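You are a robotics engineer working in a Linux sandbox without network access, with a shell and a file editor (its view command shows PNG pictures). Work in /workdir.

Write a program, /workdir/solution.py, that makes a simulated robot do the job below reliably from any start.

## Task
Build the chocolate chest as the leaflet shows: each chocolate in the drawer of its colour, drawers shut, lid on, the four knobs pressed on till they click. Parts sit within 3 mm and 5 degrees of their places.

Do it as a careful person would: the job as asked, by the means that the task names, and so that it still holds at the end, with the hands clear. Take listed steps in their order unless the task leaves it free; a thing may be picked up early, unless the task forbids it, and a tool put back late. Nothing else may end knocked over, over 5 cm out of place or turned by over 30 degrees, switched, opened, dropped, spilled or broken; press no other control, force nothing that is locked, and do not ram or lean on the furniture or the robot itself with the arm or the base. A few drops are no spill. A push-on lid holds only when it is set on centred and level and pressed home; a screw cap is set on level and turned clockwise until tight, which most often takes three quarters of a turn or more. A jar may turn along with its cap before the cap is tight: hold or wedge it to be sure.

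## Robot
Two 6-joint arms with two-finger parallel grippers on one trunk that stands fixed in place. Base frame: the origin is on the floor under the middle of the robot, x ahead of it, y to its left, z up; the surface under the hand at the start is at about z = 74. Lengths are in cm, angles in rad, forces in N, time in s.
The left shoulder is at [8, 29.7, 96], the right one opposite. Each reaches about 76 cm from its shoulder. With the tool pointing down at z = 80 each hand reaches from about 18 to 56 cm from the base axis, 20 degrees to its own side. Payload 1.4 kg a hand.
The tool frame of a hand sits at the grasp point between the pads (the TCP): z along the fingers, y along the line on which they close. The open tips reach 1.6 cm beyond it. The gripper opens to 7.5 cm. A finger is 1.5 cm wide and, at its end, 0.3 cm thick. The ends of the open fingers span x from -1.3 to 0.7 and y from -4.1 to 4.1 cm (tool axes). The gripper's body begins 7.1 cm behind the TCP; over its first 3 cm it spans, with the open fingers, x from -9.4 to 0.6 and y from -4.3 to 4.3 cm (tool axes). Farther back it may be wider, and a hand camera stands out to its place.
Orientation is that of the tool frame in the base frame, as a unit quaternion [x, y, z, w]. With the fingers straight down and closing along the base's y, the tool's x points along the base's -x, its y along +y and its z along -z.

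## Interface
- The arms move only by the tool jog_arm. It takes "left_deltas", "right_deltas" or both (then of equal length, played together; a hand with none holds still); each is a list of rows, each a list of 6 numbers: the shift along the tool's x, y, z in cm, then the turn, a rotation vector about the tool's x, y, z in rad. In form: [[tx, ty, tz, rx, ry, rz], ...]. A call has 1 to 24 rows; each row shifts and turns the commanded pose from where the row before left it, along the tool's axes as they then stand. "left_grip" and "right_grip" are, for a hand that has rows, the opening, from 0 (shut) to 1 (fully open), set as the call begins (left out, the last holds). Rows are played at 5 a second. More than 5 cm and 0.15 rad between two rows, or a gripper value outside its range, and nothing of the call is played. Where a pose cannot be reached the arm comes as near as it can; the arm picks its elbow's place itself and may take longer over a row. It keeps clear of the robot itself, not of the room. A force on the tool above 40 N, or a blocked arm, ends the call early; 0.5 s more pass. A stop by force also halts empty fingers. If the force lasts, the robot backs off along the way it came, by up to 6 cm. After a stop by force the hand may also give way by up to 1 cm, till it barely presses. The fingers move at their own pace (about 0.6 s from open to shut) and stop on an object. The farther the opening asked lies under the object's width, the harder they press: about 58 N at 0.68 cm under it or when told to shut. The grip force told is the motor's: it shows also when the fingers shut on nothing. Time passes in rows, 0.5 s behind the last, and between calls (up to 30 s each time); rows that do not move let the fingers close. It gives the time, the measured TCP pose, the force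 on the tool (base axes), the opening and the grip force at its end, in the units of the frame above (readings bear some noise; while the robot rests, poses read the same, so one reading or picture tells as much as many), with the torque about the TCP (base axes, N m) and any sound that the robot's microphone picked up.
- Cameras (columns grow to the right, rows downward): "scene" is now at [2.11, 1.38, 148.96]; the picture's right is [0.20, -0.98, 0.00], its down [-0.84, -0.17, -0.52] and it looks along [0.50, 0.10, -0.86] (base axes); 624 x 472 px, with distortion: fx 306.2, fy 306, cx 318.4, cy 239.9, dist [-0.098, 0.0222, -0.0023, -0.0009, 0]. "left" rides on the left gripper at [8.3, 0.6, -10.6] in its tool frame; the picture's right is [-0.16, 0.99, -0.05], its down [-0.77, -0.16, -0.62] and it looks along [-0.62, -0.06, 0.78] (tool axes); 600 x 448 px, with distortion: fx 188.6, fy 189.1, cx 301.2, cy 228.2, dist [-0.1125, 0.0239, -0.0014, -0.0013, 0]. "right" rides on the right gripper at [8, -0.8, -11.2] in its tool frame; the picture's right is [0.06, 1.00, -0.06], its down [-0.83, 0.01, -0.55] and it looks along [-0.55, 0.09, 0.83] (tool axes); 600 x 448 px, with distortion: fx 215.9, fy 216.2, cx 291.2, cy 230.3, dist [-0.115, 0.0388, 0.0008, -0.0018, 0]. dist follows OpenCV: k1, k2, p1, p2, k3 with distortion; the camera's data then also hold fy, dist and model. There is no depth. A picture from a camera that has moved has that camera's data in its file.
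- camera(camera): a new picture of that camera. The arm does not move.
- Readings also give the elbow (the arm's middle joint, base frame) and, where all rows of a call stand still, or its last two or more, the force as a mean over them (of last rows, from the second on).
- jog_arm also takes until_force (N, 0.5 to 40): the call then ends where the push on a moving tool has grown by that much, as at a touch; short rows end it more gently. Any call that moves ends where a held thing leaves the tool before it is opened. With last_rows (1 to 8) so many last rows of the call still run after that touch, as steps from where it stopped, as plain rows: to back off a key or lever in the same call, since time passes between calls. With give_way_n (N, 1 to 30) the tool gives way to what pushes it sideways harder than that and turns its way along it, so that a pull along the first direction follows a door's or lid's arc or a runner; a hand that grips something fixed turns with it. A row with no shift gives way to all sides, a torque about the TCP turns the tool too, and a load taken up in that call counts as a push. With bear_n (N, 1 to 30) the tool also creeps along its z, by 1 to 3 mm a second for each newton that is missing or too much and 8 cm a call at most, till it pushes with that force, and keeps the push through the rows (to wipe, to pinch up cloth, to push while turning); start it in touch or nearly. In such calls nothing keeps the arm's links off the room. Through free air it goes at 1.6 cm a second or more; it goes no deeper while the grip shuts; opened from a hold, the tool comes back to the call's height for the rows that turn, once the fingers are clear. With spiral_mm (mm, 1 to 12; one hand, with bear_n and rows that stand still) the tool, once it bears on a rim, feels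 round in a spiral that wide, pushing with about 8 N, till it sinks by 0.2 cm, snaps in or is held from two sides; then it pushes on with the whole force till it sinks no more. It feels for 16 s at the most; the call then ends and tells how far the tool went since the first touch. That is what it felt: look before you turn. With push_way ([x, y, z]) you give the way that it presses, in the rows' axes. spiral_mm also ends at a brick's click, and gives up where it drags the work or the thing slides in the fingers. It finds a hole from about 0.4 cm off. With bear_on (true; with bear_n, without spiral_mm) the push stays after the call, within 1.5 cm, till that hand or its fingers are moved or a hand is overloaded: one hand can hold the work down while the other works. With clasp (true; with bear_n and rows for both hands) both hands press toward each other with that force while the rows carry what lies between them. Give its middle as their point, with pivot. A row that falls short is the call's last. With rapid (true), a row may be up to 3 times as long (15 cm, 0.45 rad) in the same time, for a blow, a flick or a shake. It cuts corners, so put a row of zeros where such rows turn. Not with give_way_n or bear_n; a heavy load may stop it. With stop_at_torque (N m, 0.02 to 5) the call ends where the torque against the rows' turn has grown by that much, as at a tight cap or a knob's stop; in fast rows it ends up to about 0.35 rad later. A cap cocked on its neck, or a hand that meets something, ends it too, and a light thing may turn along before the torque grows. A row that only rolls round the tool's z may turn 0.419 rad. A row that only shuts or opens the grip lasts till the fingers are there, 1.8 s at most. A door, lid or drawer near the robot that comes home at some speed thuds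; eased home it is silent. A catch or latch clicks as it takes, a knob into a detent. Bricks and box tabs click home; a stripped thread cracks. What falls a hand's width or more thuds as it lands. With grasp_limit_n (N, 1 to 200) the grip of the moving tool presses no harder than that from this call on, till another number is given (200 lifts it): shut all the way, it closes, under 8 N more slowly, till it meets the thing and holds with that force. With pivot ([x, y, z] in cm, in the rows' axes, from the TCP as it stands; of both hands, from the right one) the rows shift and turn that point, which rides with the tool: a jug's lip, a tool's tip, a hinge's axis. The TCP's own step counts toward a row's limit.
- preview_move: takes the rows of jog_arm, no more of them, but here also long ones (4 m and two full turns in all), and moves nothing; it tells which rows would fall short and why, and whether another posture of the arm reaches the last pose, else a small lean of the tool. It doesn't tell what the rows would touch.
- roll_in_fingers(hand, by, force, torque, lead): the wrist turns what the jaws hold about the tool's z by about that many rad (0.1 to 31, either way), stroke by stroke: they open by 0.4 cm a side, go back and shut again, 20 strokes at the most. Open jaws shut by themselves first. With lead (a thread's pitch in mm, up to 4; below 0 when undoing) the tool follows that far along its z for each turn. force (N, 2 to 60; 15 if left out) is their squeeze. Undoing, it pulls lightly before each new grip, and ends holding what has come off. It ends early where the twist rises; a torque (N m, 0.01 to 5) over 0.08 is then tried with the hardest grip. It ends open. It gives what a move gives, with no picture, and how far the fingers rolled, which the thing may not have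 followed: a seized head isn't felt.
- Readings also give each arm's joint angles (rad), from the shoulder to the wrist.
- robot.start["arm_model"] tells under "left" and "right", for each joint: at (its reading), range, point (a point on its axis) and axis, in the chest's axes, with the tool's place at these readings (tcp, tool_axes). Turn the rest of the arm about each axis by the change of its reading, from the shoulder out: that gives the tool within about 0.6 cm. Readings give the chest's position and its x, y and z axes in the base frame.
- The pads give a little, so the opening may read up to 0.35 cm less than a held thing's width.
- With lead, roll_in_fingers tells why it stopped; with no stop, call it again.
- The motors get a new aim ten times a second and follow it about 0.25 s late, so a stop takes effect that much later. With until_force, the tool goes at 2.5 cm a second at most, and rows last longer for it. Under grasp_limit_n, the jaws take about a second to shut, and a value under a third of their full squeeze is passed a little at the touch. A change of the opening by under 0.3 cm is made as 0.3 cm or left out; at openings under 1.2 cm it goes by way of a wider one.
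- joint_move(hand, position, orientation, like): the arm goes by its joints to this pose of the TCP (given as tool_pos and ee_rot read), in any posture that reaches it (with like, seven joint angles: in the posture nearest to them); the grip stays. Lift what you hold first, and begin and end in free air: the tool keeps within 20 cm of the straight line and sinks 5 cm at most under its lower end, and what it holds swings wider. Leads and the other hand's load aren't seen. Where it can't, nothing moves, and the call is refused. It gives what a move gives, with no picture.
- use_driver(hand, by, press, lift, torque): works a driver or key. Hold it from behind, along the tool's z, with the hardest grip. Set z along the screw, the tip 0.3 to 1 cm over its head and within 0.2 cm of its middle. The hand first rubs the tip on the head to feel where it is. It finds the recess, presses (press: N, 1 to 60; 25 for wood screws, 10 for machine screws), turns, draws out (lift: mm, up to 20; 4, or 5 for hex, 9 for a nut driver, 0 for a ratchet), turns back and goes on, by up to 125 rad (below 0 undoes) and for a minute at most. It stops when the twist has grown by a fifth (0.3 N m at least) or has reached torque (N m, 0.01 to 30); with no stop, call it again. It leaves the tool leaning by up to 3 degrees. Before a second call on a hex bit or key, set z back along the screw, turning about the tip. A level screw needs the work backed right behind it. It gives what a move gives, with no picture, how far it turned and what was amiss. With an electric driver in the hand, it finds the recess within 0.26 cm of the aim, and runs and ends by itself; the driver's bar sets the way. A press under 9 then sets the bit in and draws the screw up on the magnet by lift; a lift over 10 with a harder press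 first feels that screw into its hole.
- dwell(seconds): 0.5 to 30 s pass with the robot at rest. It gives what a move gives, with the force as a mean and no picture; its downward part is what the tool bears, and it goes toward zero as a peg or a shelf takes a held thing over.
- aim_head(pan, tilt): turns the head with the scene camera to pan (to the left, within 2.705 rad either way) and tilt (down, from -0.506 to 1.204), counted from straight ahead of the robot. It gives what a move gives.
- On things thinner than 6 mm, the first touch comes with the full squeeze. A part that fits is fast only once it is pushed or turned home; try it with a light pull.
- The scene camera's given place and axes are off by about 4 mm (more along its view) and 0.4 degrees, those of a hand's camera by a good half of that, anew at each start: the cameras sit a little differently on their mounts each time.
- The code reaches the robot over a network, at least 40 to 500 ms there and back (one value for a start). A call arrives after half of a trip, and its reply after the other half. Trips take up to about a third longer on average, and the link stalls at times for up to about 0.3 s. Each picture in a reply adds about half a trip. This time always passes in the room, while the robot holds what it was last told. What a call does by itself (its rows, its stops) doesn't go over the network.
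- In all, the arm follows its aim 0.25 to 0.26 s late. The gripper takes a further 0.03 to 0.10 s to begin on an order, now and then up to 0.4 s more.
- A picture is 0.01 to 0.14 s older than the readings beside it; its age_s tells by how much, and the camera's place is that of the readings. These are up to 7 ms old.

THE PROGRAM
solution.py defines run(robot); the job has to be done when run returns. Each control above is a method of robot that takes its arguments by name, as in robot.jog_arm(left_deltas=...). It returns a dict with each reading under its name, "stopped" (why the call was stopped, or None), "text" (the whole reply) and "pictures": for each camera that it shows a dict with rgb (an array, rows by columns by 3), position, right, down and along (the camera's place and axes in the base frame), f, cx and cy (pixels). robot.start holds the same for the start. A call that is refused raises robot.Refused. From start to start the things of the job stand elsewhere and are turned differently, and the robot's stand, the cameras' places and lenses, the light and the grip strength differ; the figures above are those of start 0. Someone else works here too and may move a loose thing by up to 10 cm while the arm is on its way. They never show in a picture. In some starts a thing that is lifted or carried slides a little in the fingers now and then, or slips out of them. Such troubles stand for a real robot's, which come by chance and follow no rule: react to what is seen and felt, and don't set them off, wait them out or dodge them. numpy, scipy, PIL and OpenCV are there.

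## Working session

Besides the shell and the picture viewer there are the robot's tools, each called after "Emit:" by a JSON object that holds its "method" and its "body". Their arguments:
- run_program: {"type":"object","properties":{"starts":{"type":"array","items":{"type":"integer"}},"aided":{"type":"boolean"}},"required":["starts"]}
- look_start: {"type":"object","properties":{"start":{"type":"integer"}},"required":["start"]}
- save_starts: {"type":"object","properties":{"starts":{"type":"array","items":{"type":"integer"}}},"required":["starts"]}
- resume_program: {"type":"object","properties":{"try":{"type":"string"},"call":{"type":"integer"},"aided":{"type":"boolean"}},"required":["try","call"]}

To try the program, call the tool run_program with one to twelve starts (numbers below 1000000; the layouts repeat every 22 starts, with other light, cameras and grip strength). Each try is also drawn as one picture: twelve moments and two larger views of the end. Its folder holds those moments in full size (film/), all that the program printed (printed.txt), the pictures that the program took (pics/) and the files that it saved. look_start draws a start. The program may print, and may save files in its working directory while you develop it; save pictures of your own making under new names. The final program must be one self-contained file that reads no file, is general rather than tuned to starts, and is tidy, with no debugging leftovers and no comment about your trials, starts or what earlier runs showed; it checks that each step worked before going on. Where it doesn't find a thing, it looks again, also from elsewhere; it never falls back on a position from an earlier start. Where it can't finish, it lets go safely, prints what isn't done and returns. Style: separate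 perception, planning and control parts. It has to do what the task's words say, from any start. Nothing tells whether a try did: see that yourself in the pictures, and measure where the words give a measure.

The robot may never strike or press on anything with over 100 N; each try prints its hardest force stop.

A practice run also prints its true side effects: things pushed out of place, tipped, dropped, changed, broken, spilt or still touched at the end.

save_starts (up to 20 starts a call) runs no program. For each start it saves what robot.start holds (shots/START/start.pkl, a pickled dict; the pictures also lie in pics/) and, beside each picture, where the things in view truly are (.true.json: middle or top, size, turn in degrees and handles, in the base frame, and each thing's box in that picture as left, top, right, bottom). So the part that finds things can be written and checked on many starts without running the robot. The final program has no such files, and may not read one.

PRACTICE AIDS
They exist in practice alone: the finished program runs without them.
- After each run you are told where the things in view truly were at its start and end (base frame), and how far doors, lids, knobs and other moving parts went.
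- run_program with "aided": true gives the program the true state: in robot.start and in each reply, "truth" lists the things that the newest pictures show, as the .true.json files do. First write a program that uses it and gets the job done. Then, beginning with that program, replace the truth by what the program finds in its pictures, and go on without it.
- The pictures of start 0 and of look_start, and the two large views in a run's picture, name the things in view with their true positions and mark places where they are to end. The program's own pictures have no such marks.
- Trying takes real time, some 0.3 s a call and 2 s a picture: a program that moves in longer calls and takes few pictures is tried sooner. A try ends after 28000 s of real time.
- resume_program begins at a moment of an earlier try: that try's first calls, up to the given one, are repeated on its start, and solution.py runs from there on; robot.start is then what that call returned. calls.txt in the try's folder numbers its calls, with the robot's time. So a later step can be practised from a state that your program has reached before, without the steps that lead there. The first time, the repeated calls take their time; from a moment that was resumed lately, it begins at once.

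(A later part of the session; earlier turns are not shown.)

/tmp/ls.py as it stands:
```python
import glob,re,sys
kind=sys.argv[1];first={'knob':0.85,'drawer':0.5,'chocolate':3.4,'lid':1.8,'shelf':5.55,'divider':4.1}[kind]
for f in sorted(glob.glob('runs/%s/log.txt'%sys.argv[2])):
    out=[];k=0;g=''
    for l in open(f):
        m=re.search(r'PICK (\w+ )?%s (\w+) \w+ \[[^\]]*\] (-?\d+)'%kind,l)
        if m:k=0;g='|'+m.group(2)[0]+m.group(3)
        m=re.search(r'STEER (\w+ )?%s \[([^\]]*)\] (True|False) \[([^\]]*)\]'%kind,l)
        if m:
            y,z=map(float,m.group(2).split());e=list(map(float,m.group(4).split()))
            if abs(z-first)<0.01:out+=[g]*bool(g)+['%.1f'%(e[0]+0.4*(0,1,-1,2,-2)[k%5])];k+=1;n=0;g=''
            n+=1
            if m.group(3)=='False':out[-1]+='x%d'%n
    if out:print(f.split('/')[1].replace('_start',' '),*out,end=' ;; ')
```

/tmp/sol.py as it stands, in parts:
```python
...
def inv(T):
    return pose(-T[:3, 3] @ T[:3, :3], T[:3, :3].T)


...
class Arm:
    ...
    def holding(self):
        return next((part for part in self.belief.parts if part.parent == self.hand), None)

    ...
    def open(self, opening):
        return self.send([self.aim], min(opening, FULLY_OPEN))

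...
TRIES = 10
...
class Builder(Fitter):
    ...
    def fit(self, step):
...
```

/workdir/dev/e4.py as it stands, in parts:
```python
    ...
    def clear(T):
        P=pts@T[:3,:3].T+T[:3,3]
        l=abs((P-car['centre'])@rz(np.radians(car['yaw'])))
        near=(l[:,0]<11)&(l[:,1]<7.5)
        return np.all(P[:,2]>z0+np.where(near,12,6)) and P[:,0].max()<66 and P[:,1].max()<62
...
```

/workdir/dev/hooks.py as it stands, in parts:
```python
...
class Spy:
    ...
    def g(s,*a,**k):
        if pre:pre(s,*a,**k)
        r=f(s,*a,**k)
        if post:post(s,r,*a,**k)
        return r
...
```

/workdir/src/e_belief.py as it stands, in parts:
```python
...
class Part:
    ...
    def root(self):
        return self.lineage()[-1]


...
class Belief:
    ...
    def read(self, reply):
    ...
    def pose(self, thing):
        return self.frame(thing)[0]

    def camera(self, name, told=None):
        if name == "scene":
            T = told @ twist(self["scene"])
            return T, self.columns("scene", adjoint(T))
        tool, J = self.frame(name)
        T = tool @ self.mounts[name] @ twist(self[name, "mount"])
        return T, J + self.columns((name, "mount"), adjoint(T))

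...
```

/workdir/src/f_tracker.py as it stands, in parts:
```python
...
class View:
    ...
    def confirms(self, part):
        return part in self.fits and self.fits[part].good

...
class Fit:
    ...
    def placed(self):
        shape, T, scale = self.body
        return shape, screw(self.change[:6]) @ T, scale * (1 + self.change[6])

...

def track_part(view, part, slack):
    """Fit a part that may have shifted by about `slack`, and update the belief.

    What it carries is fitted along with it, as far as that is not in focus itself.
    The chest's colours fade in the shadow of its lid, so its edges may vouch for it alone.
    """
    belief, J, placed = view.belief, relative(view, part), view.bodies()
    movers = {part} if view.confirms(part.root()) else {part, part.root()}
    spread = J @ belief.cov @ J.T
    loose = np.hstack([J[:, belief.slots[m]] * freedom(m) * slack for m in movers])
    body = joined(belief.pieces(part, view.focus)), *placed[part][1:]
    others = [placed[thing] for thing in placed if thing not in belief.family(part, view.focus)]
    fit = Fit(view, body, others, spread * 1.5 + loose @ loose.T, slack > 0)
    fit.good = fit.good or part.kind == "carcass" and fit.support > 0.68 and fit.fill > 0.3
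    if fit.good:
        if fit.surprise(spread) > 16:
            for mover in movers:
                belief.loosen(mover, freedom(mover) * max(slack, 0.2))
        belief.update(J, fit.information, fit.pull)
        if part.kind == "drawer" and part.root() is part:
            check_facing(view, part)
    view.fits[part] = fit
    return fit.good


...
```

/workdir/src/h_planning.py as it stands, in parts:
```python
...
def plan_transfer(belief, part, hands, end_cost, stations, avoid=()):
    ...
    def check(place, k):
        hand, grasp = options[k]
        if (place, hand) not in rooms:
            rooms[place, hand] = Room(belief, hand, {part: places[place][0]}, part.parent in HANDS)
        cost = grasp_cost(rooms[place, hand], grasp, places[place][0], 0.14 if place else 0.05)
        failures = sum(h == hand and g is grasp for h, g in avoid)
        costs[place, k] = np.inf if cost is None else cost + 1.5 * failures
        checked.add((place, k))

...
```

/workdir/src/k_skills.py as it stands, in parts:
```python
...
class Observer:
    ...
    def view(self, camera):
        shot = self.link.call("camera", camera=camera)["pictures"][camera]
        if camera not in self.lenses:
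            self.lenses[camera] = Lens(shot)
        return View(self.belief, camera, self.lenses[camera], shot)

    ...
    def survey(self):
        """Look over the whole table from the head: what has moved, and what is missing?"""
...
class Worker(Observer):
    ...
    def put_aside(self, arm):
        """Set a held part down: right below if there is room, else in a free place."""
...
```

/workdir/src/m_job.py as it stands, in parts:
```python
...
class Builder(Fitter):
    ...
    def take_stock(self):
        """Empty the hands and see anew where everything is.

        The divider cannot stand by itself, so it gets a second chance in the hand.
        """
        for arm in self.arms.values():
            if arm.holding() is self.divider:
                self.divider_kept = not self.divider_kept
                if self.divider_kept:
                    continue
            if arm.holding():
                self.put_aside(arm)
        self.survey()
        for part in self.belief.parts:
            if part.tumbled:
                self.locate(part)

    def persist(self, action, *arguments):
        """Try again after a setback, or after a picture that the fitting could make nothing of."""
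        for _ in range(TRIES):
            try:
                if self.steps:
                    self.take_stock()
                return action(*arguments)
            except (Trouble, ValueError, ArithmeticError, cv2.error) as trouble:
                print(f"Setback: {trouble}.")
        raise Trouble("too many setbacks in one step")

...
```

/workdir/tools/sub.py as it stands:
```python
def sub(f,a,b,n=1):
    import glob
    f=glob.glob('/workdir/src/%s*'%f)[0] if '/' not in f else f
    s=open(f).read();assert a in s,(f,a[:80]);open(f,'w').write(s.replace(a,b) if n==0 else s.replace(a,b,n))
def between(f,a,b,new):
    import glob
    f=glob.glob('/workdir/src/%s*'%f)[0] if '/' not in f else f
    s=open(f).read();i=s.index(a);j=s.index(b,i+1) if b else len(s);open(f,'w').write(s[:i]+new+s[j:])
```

```bash
cd /workdir; python3 - <<'E'
exec(open('tools/sub.py').read())
sub('h_','''        failures = sum(h == hand and g is grasp for h, g in avoid)
''','''        failures = sum(1 if g is grasp else 0.5 for h, g in avoid
                       if (h, g.width, g.pitch) == (hand, grasp.width, grasp.pitch))
''')
sub('m_','''            if arm.holding():
                self.put_aside(arm)
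        self.survey()''','''            if arm.holding():
                self.failed_grasps.append((arm.hand, arm.grasp))
                self.put_aside(arm)
        self.survey()''')
sub('m_','''        for _ in range(TRIES):
''','''        self.failed_grasps.clear()
        for _ in range(TRIES):
''')
E
n=$(grep -n "does not sit right" runs/096_start1082/log.txt | cut -d: -f1); head -$n runs/096_start1082/log.txt | grep -v glide | tail -24 | cut -c1-200; python3 /tmp/ls.py knob '09[56]_*'
```

```text
[672 1029s] look l [ 0.  -0.1  0.  -0.  -0.  -0. ] 5 | green chocolate 1 0.94 0.98 1.00 [ 0.  -0.  -0.1 -0.2 -0.  -0. ] | green drawer 1 0.79 0.72 0.57 [-0.  -0.6  0.2 -0.1 -0.   0.1] | carcass 1 0.83
[675 1033s] look l [ 0.5  0.6  0.2 -0.1  0.   0.1] 5 | green chocolate 1 0.93 1.00 1.00 [-0.   0.   0.1  0.1  0.1 -0. ] | green drawer 1 0.69 0.71 0.48 [-0.  -0.2  0.1 -0.  -0.   0.1] | carcass 1 0.94
[675 1033s] STEER green chocolate [-0.07  3.4 ] True [-0.1  0.5 -0.8] [-0.1  0.5 -0.8] F [-2.  1.  0.]
[678 1037s] look l [ 0.3 -0.2  0.6 -0.1 -0.   0.1] 4 | green chocolate 1 1.00 1.00 1.00 [-0.   0.   0.2  0.1  0.1 -0. ] | green drawer 1 0.83 0.58 0.36 [ 0.1  0.   0.1  0.1 -0.  -0. ] | carcass 1 0.91
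[678 1037s] STEER green chocolate [-0.07  1.2 ] True [0.2 0.6 1.2] [0.2 0.6 1.2] F [ 0.  0. -0.]
[680 1039s] look l [ 0.3  0.3  0.  -0.   0.1  0.1] 4 | green chocolate 1 0.90 1.00 0.95 [-0.   0.1  0.2  0.1  0.  -0. ] | green drawer 1 0.81 0.52 0.33 [ 5.  -0.1  0.7  0.1 -0.  -0.2] | carcass 1 0.90
[682 1041s] look l [-0.5 -0.9 -0.6  0.   0.  -0.1] 4 | green chocolate 1 1.00 1.00 0.85 [-0.   0.   0.1  0.1 -0.  -0. ] | green drawer 1 0.70 0.59 0.28 [-0.1  0.1 -0.   0.1 -0.1 -0.1] | carcass 1 0.89
[682 1041s] STEER green chocolate [-0.07  0.45] False [-4.1 -0.7  1. ] [-4.1 -0.7  1. ] F [ 0. -0. -0.]
[684 1044s] look l [ 0.2  0.4 -0.4  0.   0.1  0. ] 5 | green chocolate 1 0.88 0.99 1.00 [ 0.  -0.  -0.1 -0.1  0.  -0. ] | green drawer 1 0.70 0.74 0.62 [-0.1  0.   0.1  0.5 -0.1  0. ] | carcass 1 0.90
[687 1048s] look l [ 0.3 -0.  -0.  -0.   0.1  0.1] 4 | green chocolate 1 0.96 0.98 1.00 [ 0. -0.  0. -0.  0. -0.] | green drawer 1 0.67 0.65 0.57 [-0.1 -0.   0.   0.2 -0.  -0. ] | carcass 1 0.88 0.88 
[687 1048s] STEER green chocolate [-0.07  3.4 ] True [0.1 0.7 3.1] [0.1 0.7 3.1] F [-0. -0.  1.]
[692 1055s] look l [-0.3 -0.9 -0.5 -0.   0.1 -0.1] 4 | green chocolate 1 0.90 1.00 1.00 [-0.   0.   0.1 -0.   0.  -0. ] | green drawer 1 0.76 0.51 0.40 [ 0.1 -0.  -0.   0.2  0.1 -0.1] | carcass 1 0.91
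[697 1062s] look l [ 0.1 -0.5 -0.3 -0.   0.1  0. ] 4 | green chocolate 1 1.00 1.00 1.00 [-0.   0.   0.1 -0.   0.  -0. ] | green drawer 1 0.80 0.51 0.41 [ 0.  -0.  -0.   0.1  0.   0. ] | carcass 1 0.92
[700 1066s] look l [ 0.1  0.   0.1 -0.   0.   0. ] 4 | green chocolate 1 0.96 1.00 1.00 [-0.   0.   0.1  0.  -0.  -0. ] | green drawer 1 0.76 0.51 0.40 [-0. -0. -0. -0.  0.  0.] | carcass 1 0.90 0.86 
[700 1066s] STEER green chocolate [-0.07  1.2 ] True [-0.2  0.  -0.2] [-0.2  0.  -0.2] F [-1.  0. -1.]
[702 1068s] look l [ 0.1  0.1 -0.1  0.   0.   0. ] 3 | green chocolate 1 1.00 1.00 0.95 [-0. -0.  0. -0. -0. -0.] | green drawer 0 0.77 0.49 0.35 [-0.  0.  0.  0.  0.  0.] | carcass 1 0.91 0.87 0.56 [
[702 1068s] STEER green chocolate [-0.07  0.45] True [-0.8  2.1  1.2] [-0.8  2.1  1.2] F [-2.  0. -1.]
[704 1070s] look l [-0.2  0.   0.3 -0.  -0.  -0. ] 3 | green chocolate 1 1.00 1.00 0.92 [-0.  -0.   0.  -0.1  0.1  0. ] | green drawer 0 0.76 0.47 0.33 [-0. -0. -0.  0.  0. -0.] | carcass 1 0.91 0.87 
[704 1070s] STEER green chocolate [0.  0.2] True [-1.7  1.5  2.6] [-1.7  1.5  2.6] F [1. 0. 0.]
[707 1074s] look l [ 0.4  0.   0.1 -0.   0.1  0.1] 3 | green chocolate 1 0.98 1.00 0.85 [-2.4  2.2 -1.3 -0.6 -0.9  0. ] | green drawer 1 0.80 0.67 0.47 [-0.2  0.  -0.   0.1  0.2  0. ] | carcass 1 0.89
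[707 1074s] INSERTED green chocolate [-3.2 -0.1 -1.3 -0.3 -1.1 44.9]
[707 1074s] LOOKAT [46.  5. 81.]
[710 1077s] look l [ 0.2  0.2  0.3 -0.   0.   0. ] 6 | green chocolate 1 1.00 1.00 1.00 [-3.2  2.9  0.9 -0.2 -0.2 -0. ] | green drawer 1 0.51 0.92 0.73 [-0.3 -0.1  0.1 -0.1  0.1 -0. ] | carcass 1 0.88
[710 1077s] PRINT Setback: the green chocolate does not sit right.
095 1051 |l-40 0.1x2 0.4 |l-40 -0.2 |l-40 -0.4 |l-40 0.1 ;; 095 1053 |l-40 -0.1 |l-40 -0.1 |l-40 -0.3 |l-40 0.1 ;; 095 1054 |l-40 0.1 |l-40 -1.0x1 0.3x2 -0.7x2 0.9x2 -0.8 |l-40 0.0 |l-40 0.1 ;; 095 1055 |l-40 0.0 |l-50 -0.1 |l-40 0.2x2 0.6 |l-40 0.0 ;; 095 1056 |l-40 0.3 |l-40 0.1 |l-40 0.0 |l-40 0.6x2 0.7x2 -0.3x2 0.8 ;; 096 1057 |l-40 0.0 |l-40 -0.3 |l-40 -0.2 |l-40 -0.2 ;; 096 1058 |l-40 0.2 |l-40 0.0 |l-40 -0.4 |l-40 0.2 ;; 096 1059 |l-40 -0.2 |l-40 -0.2 |l-40 0.1 |l-40 -0.3 ;; 096 1061 |l-40 -0.1 |l-40 0.2x2 1.5x1 -0.4 |l-40 -0.1 |l-40 0.1x2 0.2 ;; 096 1062 |l-40 -0.1 |l-40 -0.1 |l-50 0.3 |l-40 -0.2 ;; 096 1063 |l-40 -0.3 |l-40 -0.2 |l-40 0.1 |l-40 -0.2 ;; 096 1065 |l-40 0.4x2 0.1 |l-50 0.2 |l-40 -0.4 |l-50 0.0 ;; 096 1082 |l-40 -0.1x2 -0.1x2 -0.1x2 0.9x2 -0.6x2 |l-40 0.2 |l-40 -0.1 |l-40 1.5x1 0.2 |l-40 0.4 ;; 
```

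```bash
cd /workdir; python3 - <<'E'
exec(open('tools/sub.py').read())
sub('f_','''    The chest's colours fade in the shadow of its lid, so its edges may vouch for it alone.
''','')
sub('f_','''    fit.good = fit.good or part.kind == "carcass" and fit.support > 0.68 and fit.fill > 0.3
''','''    fit.good = is_believable(view, part, fit)
''')
sub('f_','''def track_part(view''','''def is_believable(view, part, fit):
    """A drawer keeps to its bay. Colours fade in the chest's shadows, so there the edges may do."""
    if part.kind == "drawer" and view.confirms(part.parent):
        local = inv(view.belief.pose(part.parent)) @ view.camera()[0] @ fit.placed()[1]
        if abs(local[0, 3] - part.local[0, 3]) > 0.3:
            return False
    shady = part.kind in ("carcass", "drawer") and part.root().kind == "carcass"
    return fit.good or shady and fit.support > 0.68 and fit.fill > 0.3 and fit.shown > 0.2


def track_part(view''')
E
tools/build.sh x3; grep -n "def root" -A6 src/e_belief.py
```

```text
3453 solution.py
37:    def root(self):
38-        return self.lineage()[-1]
39-
40-
41-def nudged(T, d):
42-    """T shifted and turned about its own origin, along the axes that it is given in."""
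43-    return pose(T[:3, 3] + d[:3], rot_exp(d[3:]) @ T[:3, :3])
```

Emit:
{"method": "run_program", "body": {"starts": [1067,1068,1069,1070,1071,1072,1074,1075,1076,1086], "aided": true}}

```text
start 1067: the program ran to its end; ended at 1729 s after 1066 calls; force stops 0; side effects: none; picture: runs/099_start1067/film.png
truly, at the start (base frame, cm): chest carcass middle [39.1, 16.7, 79.4], turned -106.0 degrees; gold divider middle [62.3, 39.9, 77.2], turned -5.0 degrees; white shelf insert middle [44.6, 44.3, 76.7], turned -111.0 degrees; gold bow lid middle [54.8, -27.4, 76.4], turned -129.0 degrees; blue paper drawer middle [57.3, 31.9, 76.4], turned 102.0 degrees; blue foil chocolate middle [36.0, -5.8, 75.9], turned 46.0 degrees; green paper drawer middle [54.6, 19.3, 76.4], turned 92.0 degrees; green foil chocolate middle [44.4, -5.9, 75.9], turned 88.0 degrees; purple paper drawer middle [64.9, 17.9, 76.4], turned -110.0 degrees; purple foil chocolate middle [61.5, -1.2, 75.9], turned 45.0 degrees; red paper drawer middle [42.2, 29.6, 76.4], turned -92.0 degrees; red foil chocolate middle [51.2, 12.1, 75.9], turned 105.0 degrees; gold drawer knob middle [56.0, -6.9, 75.7], turned -114.0 degrees; gold drawer knob middle [48.5, 7.8, 75.7], turned -151.0 degrees; gold drawer knob middle [49.1, -6.9, 75.7], turned -47.0 degrees; gold drawer knob middle [65.9, -11.7, 75.7], turned -130.0 degrees
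truly, at the end (base frame, cm): chest carcass middle [41.8, -2.2, 79.4], turned -131.0 degrees; gold divider middle [41.9, -2.3, 77.4], turned -131.0 degrees; white shelf insert middle [42.0, -2.3, 81.1], turned -131.0 degrees; gold bow lid middle [41.9, -2.4, 84.9], turned -131.0 degrees; blue paper drawer middle [43.8, 0.4, 77.3], turned -131.0 degrees; blue foil chocolate middle [43.9, 0.3, 77.1], turned -2.0 degrees; green paper drawer middle [39.6, -4.5, 77.3], turned -131.0 degrees; green foil chocolate middle [39.8, -4.5, 77.1], turned 145.0 degrees; purple paper drawer middle [43.8, 0.4, 81.2], turned -131.0 degrees; red paper drawer middle [39.6, -4.5, 81.2], turned -131.0 degrees; gold drawer knob middle [40.7, 3.1, 77.3], turned -131.0 degrees; gold drawer knob middle [36.4, -1.7, 77.3], turned 49.0 degrees; gold drawer knob middle [40.7, 3.1, 81.2], turned -131.0 degrees; gold drawer knob middle [36.4, -1.8, 81.2], turned -131.0 degrees
Setback: the green chocolate has slipped out.
DONE
cpu 92 calls 1066

start 1068: the program ran to its end; ended at 1444 s after 908 calls; force stops 0; side effects: none; picture: runs/099_start1068/film.png
truly, at the start (base frame, cm): chest carcass middle [45.9, 18.0, 77.9], turned -79.0 degrees; gold divider middle [47.8, 52.2, 75.9], turned 13.0 degrees; white shelf insert middle [19.8, 42.4, 75.5], turned 16.0 degrees; gold bow lid middle [54.0, -20.9, 75.2], turned 70.0 degrees; green paper drawer middle [38.1, 41.6, 75.3], turned -111.0 degrees; green foil chocolate middle [56.3, -4.5, 74.8], turned 55.0 degrees; purple paper drawer middle [63.5, 24.9, 75.3], turned -90.0 degrees; purple foil chocolate middle [60.4, 4.6, 74.8], turned 91.0 degrees; red paper drawer middle [55.4, 42.4, 75.3], turned -89.0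 degrees; red foil chocolate middle [61.7, 8.5, 74.8], turned -103.0 degrees; blue paper drawer middle [45.1, 34.3, 75.3], turned -79.0 degrees; blue foil chocolate middle [58.8, 35.3, 74.8], turned 129.0 degrees; gold drawer knob middle [47.4, 0.1, 74.6], turned -150.0 degrees; gold drawer knob middle [60.4, 16.7, 74.6], turned 100.0 degrees; gold drawer knob middle [37.7, 17.8, 74.6], turned -138.0 degrees; gold drawer knob middle [51.7, 5.8, 74.6], turned -77.0 degrees
truly, at the end (base frame, cm): chest carcass middle [42.1, -2.5, 77.9], turned -131.0 degrees; gold divider middle [42.3, -2.6, 76.1], turned -132.0 degrees; white shelf insert middle [42.3, -2.7, 79.5], turned -131.0 degrees; gold bow lid middle [42.3, -2.6, 82.8], turned 49.0 degrees; green paper drawer middle [43.9, -0.2, 76.0], turned -131.0 degrees; green foil chocolate middle [44.1, -0.3, 75.8], turned -22.0 degrees; purple paper drawer middle [40.0, -4.6, 76.0], turned -131.0 degrees; purple foil chocolate middle [40.3, -4.7, 75.8], turned 121.0 degrees; red paper drawer middle [43.9, -0.2, 79.5], turned -131.0 degrees; blue paper drawer middle [40.1, -4.6, 79.5], turned -131.0 degrees; gold drawer knob middle [37.3, -2.1, 79.5], turned -131.0 degrees; gold drawer knob middle [41.1, 2.3, 79.5], turned -131.0 degrees; gold drawer knob middle [37.2, -2.2, 76.0], turned 49.0 degrees; gold drawer knob middle [41.1, 2.3, 76.0], turned -131.0 degrees
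DONE
cpu 75 calls 908

start 1069: the program ran to its end; ended at 1870 s after 1234 calls; force stops 0; side effects: none; picture: runs/099_start1069/film.png
truly, at the start (base frame, cm): chest carcass middle [47.7, 22.9, 78.9], turned 129.0 degrees; gold divider middle [45.4, 59.7, 76.9], turned 8.0 degrees; white shelf insert middle [24.1, 56.6, 76.5], turned -38.0 degrees; gold bow lid middle [48.7, -15.7, 76.2], turned 174.0 degrees; blue paper drawer middle [40.9, 38.9, 76.2], turned 54.0 degrees; blue foil chocolate middle [35.8, 18.6, 75.8], turned -132.0 degrees; green paper drawer middle [46.7, 52.1, 76.2], turned -80.0 degrees; green foil chocolate middle [46.5, 12.2, 75.8], turned -47.0 degrees; purple paper drawer middle [28.3, 32.3, 76.2], turned 137.0 degrees; purple foil chocolate middle [59.6, -3.7, 75.8], turned -134.0 degrees; red paper drawer middle [52.6, 39.0, 76.2], turned -68.0 degrees; red foil chocolate middle [59.9, 15.0, 75.8], turned -102.0 degrees; gold drawer knob middle [50.9, 6.0, 75.6], turned 119.0 degrees; gold drawer knob middle [51.4, 9.5, 75.6], turned -38.0 degrees; gold drawer knob middle [48.1, -0.1, 75.6], turned 142.0 degrees; gold drawer knob middle [56.9, 34.0, 75.6], turned -147.0 degrees
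truly, at the end (base frame, cm): chest carcass middle [41.7, -2.6, 78.9], turned -131.0 degrees; gold divider middle [41.8, -2.7, 77.1], turned -131.0 degrees; white shelf insert middle [41.8, -2.8, 80.5], turned -130.0 degrees; gold bow lid middle [41.9, -2.8, 83.8], turned -131.0 degrees; blue paper drawer middle [43.4, -0.3, 77.0], turned -131.0 degrees; green paper drawer middle [39.7, -4.6, 77.0], turned -131.0 degrees; purple paper drawer middle [43.4, -0.4, 80.5], turned -130.0 degrees; red paper drawer middle [39.6, -4.8, 80.5], turned -131.0 degrees; gold drawer knob middle [40.5, 2.0, 80.5], turned 50.0 degrees; gold drawer knob middle [36.8, -2.3, 80.5], turned -131.0 degrees; gold drawer knob middle [40.6, 2.2, 77.0], turned 49.0 degrees; gold drawer knob middle [36.9, -2.2, 77.0], turned -131.0 degrees
Setback: the knob has slipped out.
Setback: the blue drawer has slipped out.
Setback: the green chocolate does not sit right.
Setback: the green chocolate had fallen into a drawer.
Setback: the green chocolate has slipped out.
DONE
cpu 114 calls 1234

start 1070: the program ran to its end; ended at 1341 s after 999 calls; force stops 0; side effects: none; picture: runs/099_start1070/film.png
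truly, at the start (base frame, cm): chest carcass middle [54.8, 22.9, 77.7], turned 16.0 degrees; gold divider middle [44.8, 54.7, 75.7], turned 12.0 degrees; white shelf insert middle [24.2, 45.3, 75.2], turned -124.0 degrees; gold bow lid middle [58.7, -18.1, 74.9], turned -5.0 degrees; green paper drawer middle [51.5, 46.0, 75.0], turned -70.0 degrees; green foil chocolate middle [46.8, -2.6, 74.5], turned -80.0 degrees; purple paper drawer middle [53.1, 34.2, 75.0], turned -59.0 degrees; purple foil chocolate middle [40.1, -8.3, 74.5], turned -45.0 degrees; red paper drawer middle [37.6, 43.4, 75.0], turned -49.0 degrees; red foil chocolate middle [59.2, 12.5, 74.5], turned -108.0 degrees; blue paper drawer middle [37.3, 28.0, 75.0], turned -107.0 degrees; blue foil chocolate middle [36.9, 7.9, 74.5], turned 144.0 degrees; gold drawer knob middle [41.0, 17.3, 74.3], turned -147.0 degrees; gold drawer knob middle [42.7, 10.3, 74.3], turned 68.0 degrees; gold drawer knob middle [62.6, -1.5, 74.3], turned 152.0 degrees; gold drawer knob middle [64.2, 4.0, 74.3], turned -159.0 degrees
truly, at the end (base frame, cm): chest carcass middle [39.9, -3.7, 77.7], turned -135.0 degrees; gold divider middle [40.1, -3.8, 75.9], turned -135.0 degrees; white shelf insert middle [40.1, -3.8, 79.3], turned 45.0 degrees; gold bow lid middle [40.1, -3.7, 82.8], turned 45.0 degrees; green paper drawer middle [41.9, -1.5, 75.8], turned -135.0 degrees; green foil chocolate middle [42.0, -1.6, 75.6], turned -146.0 degrees; purple paper drawer middle [37.7, -5.6, 75.8], turned -135.0 degrees; purple foil chocolate middle [37.9, -5.9, 75.6], turned -41.0 degrees; red paper drawer middle [41.9, -1.5, 79.4], turned -135.0 degrees; blue paper drawer middle [37.8, -5.6, 79.4], turned -135.0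 degrees; gold drawer knob middle [35.0, -2.9, 75.8], turned 45.0 degrees; gold drawer knob middle [39.2, 1.2, 75.8], turned 45.0 degrees; gold drawer knob middle [39.2, 1.3, 79.4], turned -135.0 degrees; gold drawer knob middle [35.0, -2.9, 79.4], turned 45.0 degrees
DONE
cpu 83 calls 999

start 1071: the program ran to its end; ended at 1484 s after 1009 calls; force stops 0; side effects: none; picture: runs/099_start1071/film.png
truly, at the start (base frame, cm): chest carcass middle [44.9, 6.1, 78.5], turned 135.0 degrees; gold divider middle [66.3, 35.9, 76.4], turned -15.0 degrees; white shelf insert middle [39.0, 29.5, 76.0], turned -161.0 degrees; gold bow lid middle [36.7, -31.0, 75.7], turned 134.0 degrees; green paper drawer middle [48.7, 18.8, 75.7], turned 72.0 degrees; green foil chocolate middle [64.4, -2.6, 75.3], turned 23.0 degrees; purple paper drawer middle [59.3, 11.3, 75.7], turned -98.0 degrees; purple foil chocolate middle [46.7, -16.2, 75.3], turned -10.0 degrees; red paper drawer middle [52.4, 26.6, 75.7], turned 77.0 degrees; red foil chocolate middle [38.8, -22.9, 75.3], turned 109.0 degrees; blue paper drawer middle [60.8, 25.2, 75.7], turned -115.0 degrees; blue foil chocolate middle [43.6, -22.3, 75.3], turned -178.0 degrees; gold drawer knob middle [37.2, -4.6, 75.1], turned -76.0 degrees; gold drawer knob middle [44.6, -7.9, 75.1], turned 42.0 degrees; gold drawer knob middle [60.4, 1.3, 75.1], turned -138.0 degrees; gold drawer knob middle [56.7, -7.7, 75.1], turned 18.0 degrees
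truly, at the end (base frame, cm): chest carcass middle [43.6, 5.0, 78.5], turned -122.0 degrees; gold divider middle [43.8, 4.8, 76.6], turned -123.0 degrees; white shelf insert middle [43.8, 4.9, 80.1], turned -122.0 degrees; gold bow lid middle [43.7, 4.9, 83.4], turned 58.0 degrees; green paper drawer middle [45.1, 7.5, 76.5], turned -122.0 degrees; green foil chocolate middle [45.2, 7.3, 76.3], turned -2.0 degrees; purple paper drawer middle [41.8, 2.5, 76.5], turned -122.0 degrees; purple foil chocolate middle [42.0, 2.3, 76.3], turned 19.0 degrees; red paper drawer middle [45.0, 7.5, 80.1], turned -122.0 degrees; blue paper drawer middle [41.9, 2.5, 80.1], turned -122.0 degrees; gold drawer knob middle [38.5, 4.6, 76.5], turned 58.0 degrees; gold drawer knob middle [38.6, 4.6, 80.1], turned -122.0 degrees; gold drawer knob middle [41.8, 9.6, 80.1], turned 58.0 degrees; gold drawer knob middle [41.8, 9.6, 76.5], turned -123.0 degrees
DONE
cpu 93 calls 1009

start 1072: the program ran to its end; ended at 1996 s after 1240 calls; force stops 0; side effects: none; picture: runs/099_start1072/film.png
truly, at the start (base frame, cm): chest carcass middle [59.5, -4.2, 78.9], turned 121.0 degrees; gold divider middle [57.9, 37.5, 76.8], turned -1.0 degrees; white shelf insert middle [30.0, -32.6, 76.3], turned -98.0 degrees; gold bow lid middle [37.5, 35.8, 76.0], turned -153.0 degrees; blue paper drawer middle [46.6, 24.0, 76.1], turned -77.0 degrees; blue foil chocolate middle [33.5, 8.9, 75.6], turned -146.0 degrees; green paper drawer middle [59.8, 18.4, 76.1], turned -85.0 degrees; green foil chocolate middle [51.4, -22.3, 75.6], turned -55.0 degrees; purple paper drawer middle [65.6, 9.8, 76.1], turned -99.0 degrees; purple foil chocolate middle [47.8, -10.1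, 75.6], turned -148.0 degrees; red paper drawer middle [44.4, 9.7, 76.1], turned -95.0 degrees; red foil chocolate middle [40.6, 1.7, 75.6], turned 81.0 degrees; gold drawer knob middle [42.2, -30.8, 75.4], turned 98.0 degrees; gold drawer knob middle [52.5, -18.3, 75.4], turned -129.0 degrees; gold drawer knob middle [40.4, 15.4, 75.4], turned 177.0 degrees; gold drawer knob middle [63.0, -22.3, 75.4], turned -25.0 degrees
truly, at the end (base frame, cm): chest carcass middle [42.0, -0.9, 78.9], turned -141.0 degrees; gold divider middle [42.1, -1.1, 77.0], turned -141.0 degrees; white shelf insert middle [42.1, -1.1, 80.6], turned -141.0 degrees; gold bow lid middle [42.1, -1.2, 84.2], turned -141.0 degrees; blue paper drawer middle [44.2, 1.3, 76.9], turned -142.0 degrees; blue foil chocolate middle [44.3, 1.2, 76.7], turned 140.0 degrees; green paper drawer middle [39.4, -2.7, 76.9], turned -141.0 degrees; green foil chocolate middle [39.5, -2.9, 76.7], turned -29.0 degrees; purple paper drawer middle [44.2, 1.2, 80.6], turned -141.0 degrees; red paper drawer middle [39.4, -2.7, 80.6], turned -141.0 degrees; gold drawer knob middle [36.9, 0.4, 80.6], turned 39.0 degrees; gold drawer knob middle [41.8, 4.5, 76.9], turned -142.0 degrees; gold drawer knob middle [36.9, 0.4, 76.9], turned -140.0 degrees; gold drawer knob middle [41.7, 4.3, 80.6], turned 39.0 degrees
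Setback: the knob has slipped out.
Setback: there is no way to grasp the knob.
Setback: the knob has slipped out.
Setback: the knob has slipped out.
Setback: the fingers have missed the knob.
Setback: there is no way to grasp the knob.
DONE
cpu 156 calls 1240

start 1074: the program ran to its end; ended at 2202 s after 1345 calls; force stops 0; side effects: none; picture: runs/099_start1074/film.png
truly, at the start (base frame, cm): chest carcass middle [56.4, 19.1, 79.3], turned -111.0 degrees; gold divider middle [49.4, 55.2, 77.0], turned 3.0 degrees; white shelf insert middle [31.8, 56.9, 76.6], turned 154.0 degrees; gold bow lid middle [52.2, -0.7, 76.2], turned -102.0 degrees; blue paper drawer middle [30.3, 43.1, 76.3], turned -82.0 degrees; blue foil chocolate middle [19.8, -0.6, 75.8], turned -30.0 degrees; green paper drawer middle [54.6, 44.2, 76.3], turned -118.0 degrees; green foil chocolate middle [41.8, 22.7, 75.8], turned -90.0 degrees; purple paper drawer middle [30.3, 31.1, 76.3], turned 60.0 degrees; purple foil chocolate middle [31.6, 9.5, 75.8], turned -27.0 degrees; red paper drawer middle [54.8, 32.8, 76.3], turned 102.0 degrees; red foil chocolate middle [39.2, 2.1, 75.8], turned 26.0 degrees; gold drawer knob middle [40.7, 12.1, 75.5], turned 164.0 degrees; gold drawer knob middle [25.4, 8.3, 75.5], turned 146.0 degrees; gold drawer knob middle [43.5, -17.7, 75.5], turned 149.0 degrees; gold drawer knob middle [60.7, 1.7, 75.5], turned 66.0 degrees
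truly, at the end (base frame, cm): chest carcass middle [39.4, -4.2, 79.3], turned -133.0 degrees; gold divider middle [39.3, -4.0, 77.6], turned -134.0 degrees; white shelf insert middle [48.3, 17.3, 76.6], turned 0.0 degrees; gold bow lid middle [27.4, 19.3, 76.2], turned -61.0 degrees; blue paper drawer middle [41.4, -1.7, 77.2], turned -132.0 degrees; blue foil chocolate middle [41.8, -2.0, 76.9], turned -165.0 degrees; green paper drawer middle [36.9, -6.5, 77.2], turned -134.0 degrees; green foil chocolate middle [37.3, -6.9, 76.9], turned -43.0 degrees; purple paper drawer middle [30.3, 31.1, 76.3], turned 60.0 degrees; purple foil chocolate middle [56.3, -8.7, 75.8], turned -28.0 degrees; red paper drawer middle [54.8, 32.8, 76.3], turned 102.0 degrees; red foil chocolate middle [28.6, -16.5, 75.8], turned 28.0 degrees; gold drawer knob middle [52.5, -17.0, 75.5], turned 117.0 degrees; gold drawer knob middle [25.4, 8.3, 75.5], turned 146.0 degrees; gold drawer knob middle [43.5, -17.7, 75.5], turned 149.0 degrees; gold drawer knob middle [60.7, 1.7, 75.5], turned 66.0 degrees
Setback: there is no way to grasp the knob.
Setback: the left hand does not get to its place.
Setback: the carcass is not where it was.
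Setback: the shelf does not go in.
Setback: the shelf does not go in.
Setback: the shelf does not go in.
Setback: the shelf does not go in.
Setback: the shelf does not go in.
too many setbacks in one step
cpu 290 calls 1345

start 1075: the program ran to its end; ended at 1877 s after 1069 calls; force stops 0; side effects: blue sweet broken; picture: runs/099_start1075/film.png
truly, at the start (base frame, cm): chest carcass middle [50.0, 13.1, 79.3], turned -41.0 degrees; gold divider middle [55.4, 47.4, 77.1], turned 8.0 degrees; white shelf insert middle [36.2, 50.1, 76.6], turned 56.0 degrees; gold bow lid middle [49.6, -31.3, 76.3], turned -148.0 degrees; red paper drawer middle [48.9, 40.1, 76.4], turned 94.0 degrees; red foil chocolate middle [46.2, -5.2, 75.9], turned -160.0 degrees; green paper drawer middle [49.0, 31.4, 76.4], turned -58.0 degrees; green foil chocolate middle [52.8, 0.1, 75.9], turned -1.0 degrees; blue paper drawer middle [60.4, 35.7, 76.4], turned 114.0 degrees; blue foil chocolate middle [55.7, -6.5, 75.9], turned -86.0 degrees; purple paper drawer middle [68.5, 15.4, 76.4], turned -99.0 degrees; purple foil chocolate middle [66.8, -5.6, 75.9], turned 14.0 degrees; gold drawer knob middle [35.1, 8.4, 75.7], turned 148.0 degrees; gold drawer knob middle [38.9, 15.0, 75.7], turned -27.0 degrees; gold drawer knob middle [36.9, -4.1, 75.7], turned -82.0 degrees; gold drawer knob middle [69.1, 7.8, 75.7], turned 14.0 degrees
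truly, at the end (base frame, cm): chest carcass middle [39.7, -4.6, 79.3], turned -135.0 degrees; gold divider middle [39.9, -4.8, 77.3], turned -135.0 degrees; white shelf insert middle [39.9, -4.8, 81.0], turned 45.0 degrees; gold bow lid middle [39.9, -4.6, 84.6], turned -135.0 degrees; red paper drawer middle [41.8, -2.2, 77.2], turned -135.0 degrees; red foil chocolate middle [42.0, -2.3, 77.0], turned 120.0 degrees; green paper drawer middle [37.4, -6.7, 77.2], turned -135.0 degrees; green foil chocolate middle [37.5, -6.9, 77.0], turned 79.0 degrees; blue paper drawer middle [41.9, -2.2, 81.0], turned -135.0 degrees; purple paper drawer middle [37.4, -6.6, 81.0], turned -135.0 degrees; gold drawer knob middle [34.5, -3.9, 77.2], turned 45.0 degrees; gold drawer knob middle [39.0, 0.7, 77.2], turned -135.0 degrees; gold drawer knob middle [34.5, -3.8, 81.0], turned -135.0 degrees; gold drawer knob middle [39.0, 0.7, 81.0], turned -135.0 degrees
Setback: the blue chocolate has slipped out.
DONE
cpu 108 calls 1069

start 1076: the program ran to its end; ended at 1412 s after 1043 calls; force stops 0; side effects: none; picture: runs/099_start1076/film.png
truly, at the start (base frame, cm): chest carcass middle [32.6, 10.3, 77.8], turned -94.0 degrees; gold divider middle [59.8, 48.4, 75.8], turned -9.0 degrees; white shelf insert middle [28.1, -23.5, 75.4], turned 13.0 degrees; gold bow lid middle [37.3, 56.4, 75.1], turned 166.0 degrees; green paper drawer middle [45.5, 44.0, 75.2], turned 95.0 degrees; green foil chocolate middle [40.7, 3.1, 74.7], turned 118.0 degrees; red paper drawer middle [42.3, 31.3, 75.2], turned -98.0 degrees; red foil chocolate middle [57.9, 6.0, 74.7], turned 8.0 degrees; blue paper drawer middle [66.5, 34.9, 75.2], turned 98.0 degrees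; blue foil chocolate middle [63.2, 15.8, 74.7], turned -144.0 degrees; purple paper drawer middle [48.0, 20.0, 75.2], turned -122.0 degrees; purple foil chocolate middle [37.5, -6.4, 74.7], turned 113.0 degrees; gold drawer knob middle [53.1, 3.5, 74.5], turned 85.0 degrees; gold drawer knob middle [62.0, 6.9, 74.5], turned -134.0 degrees; gold drawer knob middle [51.9, -20.8, 74.5], turned -48.0 degrees; gold drawer knob middle [44.8, -9.9, 74.5], turned 168.0 degrees
truly, at the end (base frame, cm): chest carcass middle [41.6, -2.2, 77.8], turned -132.0 degrees; gold divider middle [41.8, -2.3, 76.0], turned -132.0 degrees; white shelf insert middle [41.9, -2.3, 79.4], turned 48.0 degrees; gold bow lid middle [41.8, -2.2, 82.7], turned 48.0 degrees; green paper drawer middle [43.4, 0.0, 75.9], turned -132.0 degrees; green foil chocolate middle [43.5, 0.0, 75.7], turned -3.0 degrees; red paper drawer middle [39.6, -4.2, 75.9], turned -132.0 degrees; red foil chocolate middle [39.8, -4.4, 75.7], turned 70.0 degrees; blue paper drawer middle [43.5, 0.2, 79.4], turned -132.0 degrees; purple paper drawer middle [39.7, -4.1, 79.4], turned -132.0 degrees; gold drawer knob middle [36.9, -1.6, 79.4], turned 48.0 degrees; gold drawer knob middle [40.6, 2.5, 75.9], turned -132.0 degrees; gold drawer knob middle [40.7, 2.7, 79.4], turned -132.0 degrees; gold drawer knob middle [36.8, -1.7, 75.9], turned 48.0 degrees
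DONE
cpu 91 calls 1043

start 1086: the program ran to its end; ended at 1987 s after 1264 calls; force stops 0; side effects: red sweet broken; picture: runs/099_start1086/film.png
truly, at the start (base frame, cm): chest carcass middle [51.1, -15.2, 78.8], turned -117.0 degrees; gold divider middle [55.1, 36.9, 76.8], turned -2.0 degrees; white shelf insert middle [27.1, 27.9, 76.4], turned -121.0 degrees; gold bow lid middle [40.0, -32.9, 76.1], turned -95.0 degrees; green paper drawer middle [46.3, 18.7, 76.1], turned 97.0 degrees; green foil chocolate middle [33.3, 4.8, 75.7], turned 107.0 degrees; red paper drawer middle [56.0, 25.2, 76.1], turned 71.0 degrees; red foil chocolate middle [60.2, 17.0, 75.7], turned 125.0 degrees; blue paper drawer middle [45.1, 28.3, 76.1], turned -95.0 degrees; blue foil chocolate middle [41.3, -0.2, 75.7], turned 28.0 degrees; purple paper drawer middle [47.6, 9.9, 76.1], turned -96.0 degrees; purple foil chocolate middle [56.2, -1.1, 75.7], turned 138.0 degrees; gold drawer knob middle [48.6, 1.1, 75.5], turned -130.0 degrees; gold drawer knob middle [37.6, -2.8, 75.5], turned -11.0 degrees; gold drawer knob middle [59.6, 10.2, 75.5], turned 17.0 degrees; gold drawer knob middle [51.2, -38.0, 75.5], turned -136.0 degrees
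truly, at the end (base frame, cm): chest carcass middle [39.4, -4.2, 78.8], turned -135.0 degrees; gold divider middle [39.5, -4.4, 77.0], turned -135.0 degrees; white shelf insert middle [39.5, -4.4, 80.4], turned -135.0 degrees; gold bow lid middle [39.5, -4.5, 83.7], turned -135.0 degrees; green paper drawer middle [41.3, -2.1, 76.9], turned -135.0 degrees; green foil chocolate middle [41.6, -2.4, 76.7], turned 9.0 degrees; red paper drawer middle [37.2, -6.1, 76.9], turned -135.0 degrees; red foil chocolate middle [37.5, -6.5, 76.7], turned -31.0 degrees; blue paper drawer middle [41.3, -2.1, 80.4], turned -135.0 degrees; purple paper drawer middle [37.2, -6.2, 80.4], turned -136.0 degrees; gold drawer knob middle [38.7, 0.6, 80.4], turned -135.0 degrees; gold drawer knob middle [38.6, 0.6, 76.9], turned 45.0 degrees; gold drawer knob middle [34.5, -3.5, 80.4], turned 44.0 degrees; gold drawer knob middle [34.5, -3.4, 76.9], turned -135.0 degrees
Setback: the red chocolate has slipped out.
Setback: the knob has slipped out.
DONE
cpu 146 calls 1264
```

```bash
cd /workdir && ls && wc -l src/* && ls runs | tail -15 && cat tools/lg.sh && cat /tmp/probe2.py
```

```text
__pycache__
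ck
dev
pics
runs
shots
solution.py
src
start0
tmp
tools
   219 src/a_geometry.py
    98 src/b_solids.py
   133 src/c_models.py
   258 src/d_picture.py
   223 src/e_belief.py
   311 src/f_tracker.py
   349 src/g_search.py
   471 src/h_planning.py
   137 src/i_ways.py
   295 src/j_control.py
   447 src/k_skills.py
   181 src/l_fitting.py
   158 src/m_job.py
  3280 total
096_start1065
096_start1066
096_start1082
097_start1066
098_start1064
099_start1067
099_start1068
099_start1069
099_start1070
099_start1071
099_start1072
099_start1074
099_start1075
099_start1076
099_start1086
#!/bin/bash
# lg.sh RUN from to [g]
if [ -d /workdir/runs/$1 ]; then f=/workdir/runs/$1/log.txt; else f=$(ls -d /workdir/runs/$1* | head -1)/log.txt; fi
awk -v a=$2 -v b=$3 '{n=substr($1,2)+0} n>=a&&n<=b' $f | if [ "$4" = g ]; then cat; elif [ "$4" = s ]; then grep -v ' glide \| look '; else grep -v ' glide '; fi | sed -E 's/ [0-9]+s\]/]/; s/-0\.( |\])/0\1/g; s/([0-9])\.( |\])/\1\2/g; s/  */ /g; s/\[ /[/g; s/ \]/]/g; s/chocolate/choc/g' | cut -c1-200
def run(robot):
    print(robot.start['text']); print(robot.start['stopped'])
    for t in robot.camera(camera='left')['truth']:
        if 'green' in t['name']: print(t)
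    r=robot.dwell(seconds=1.0); print(r['text'])
```

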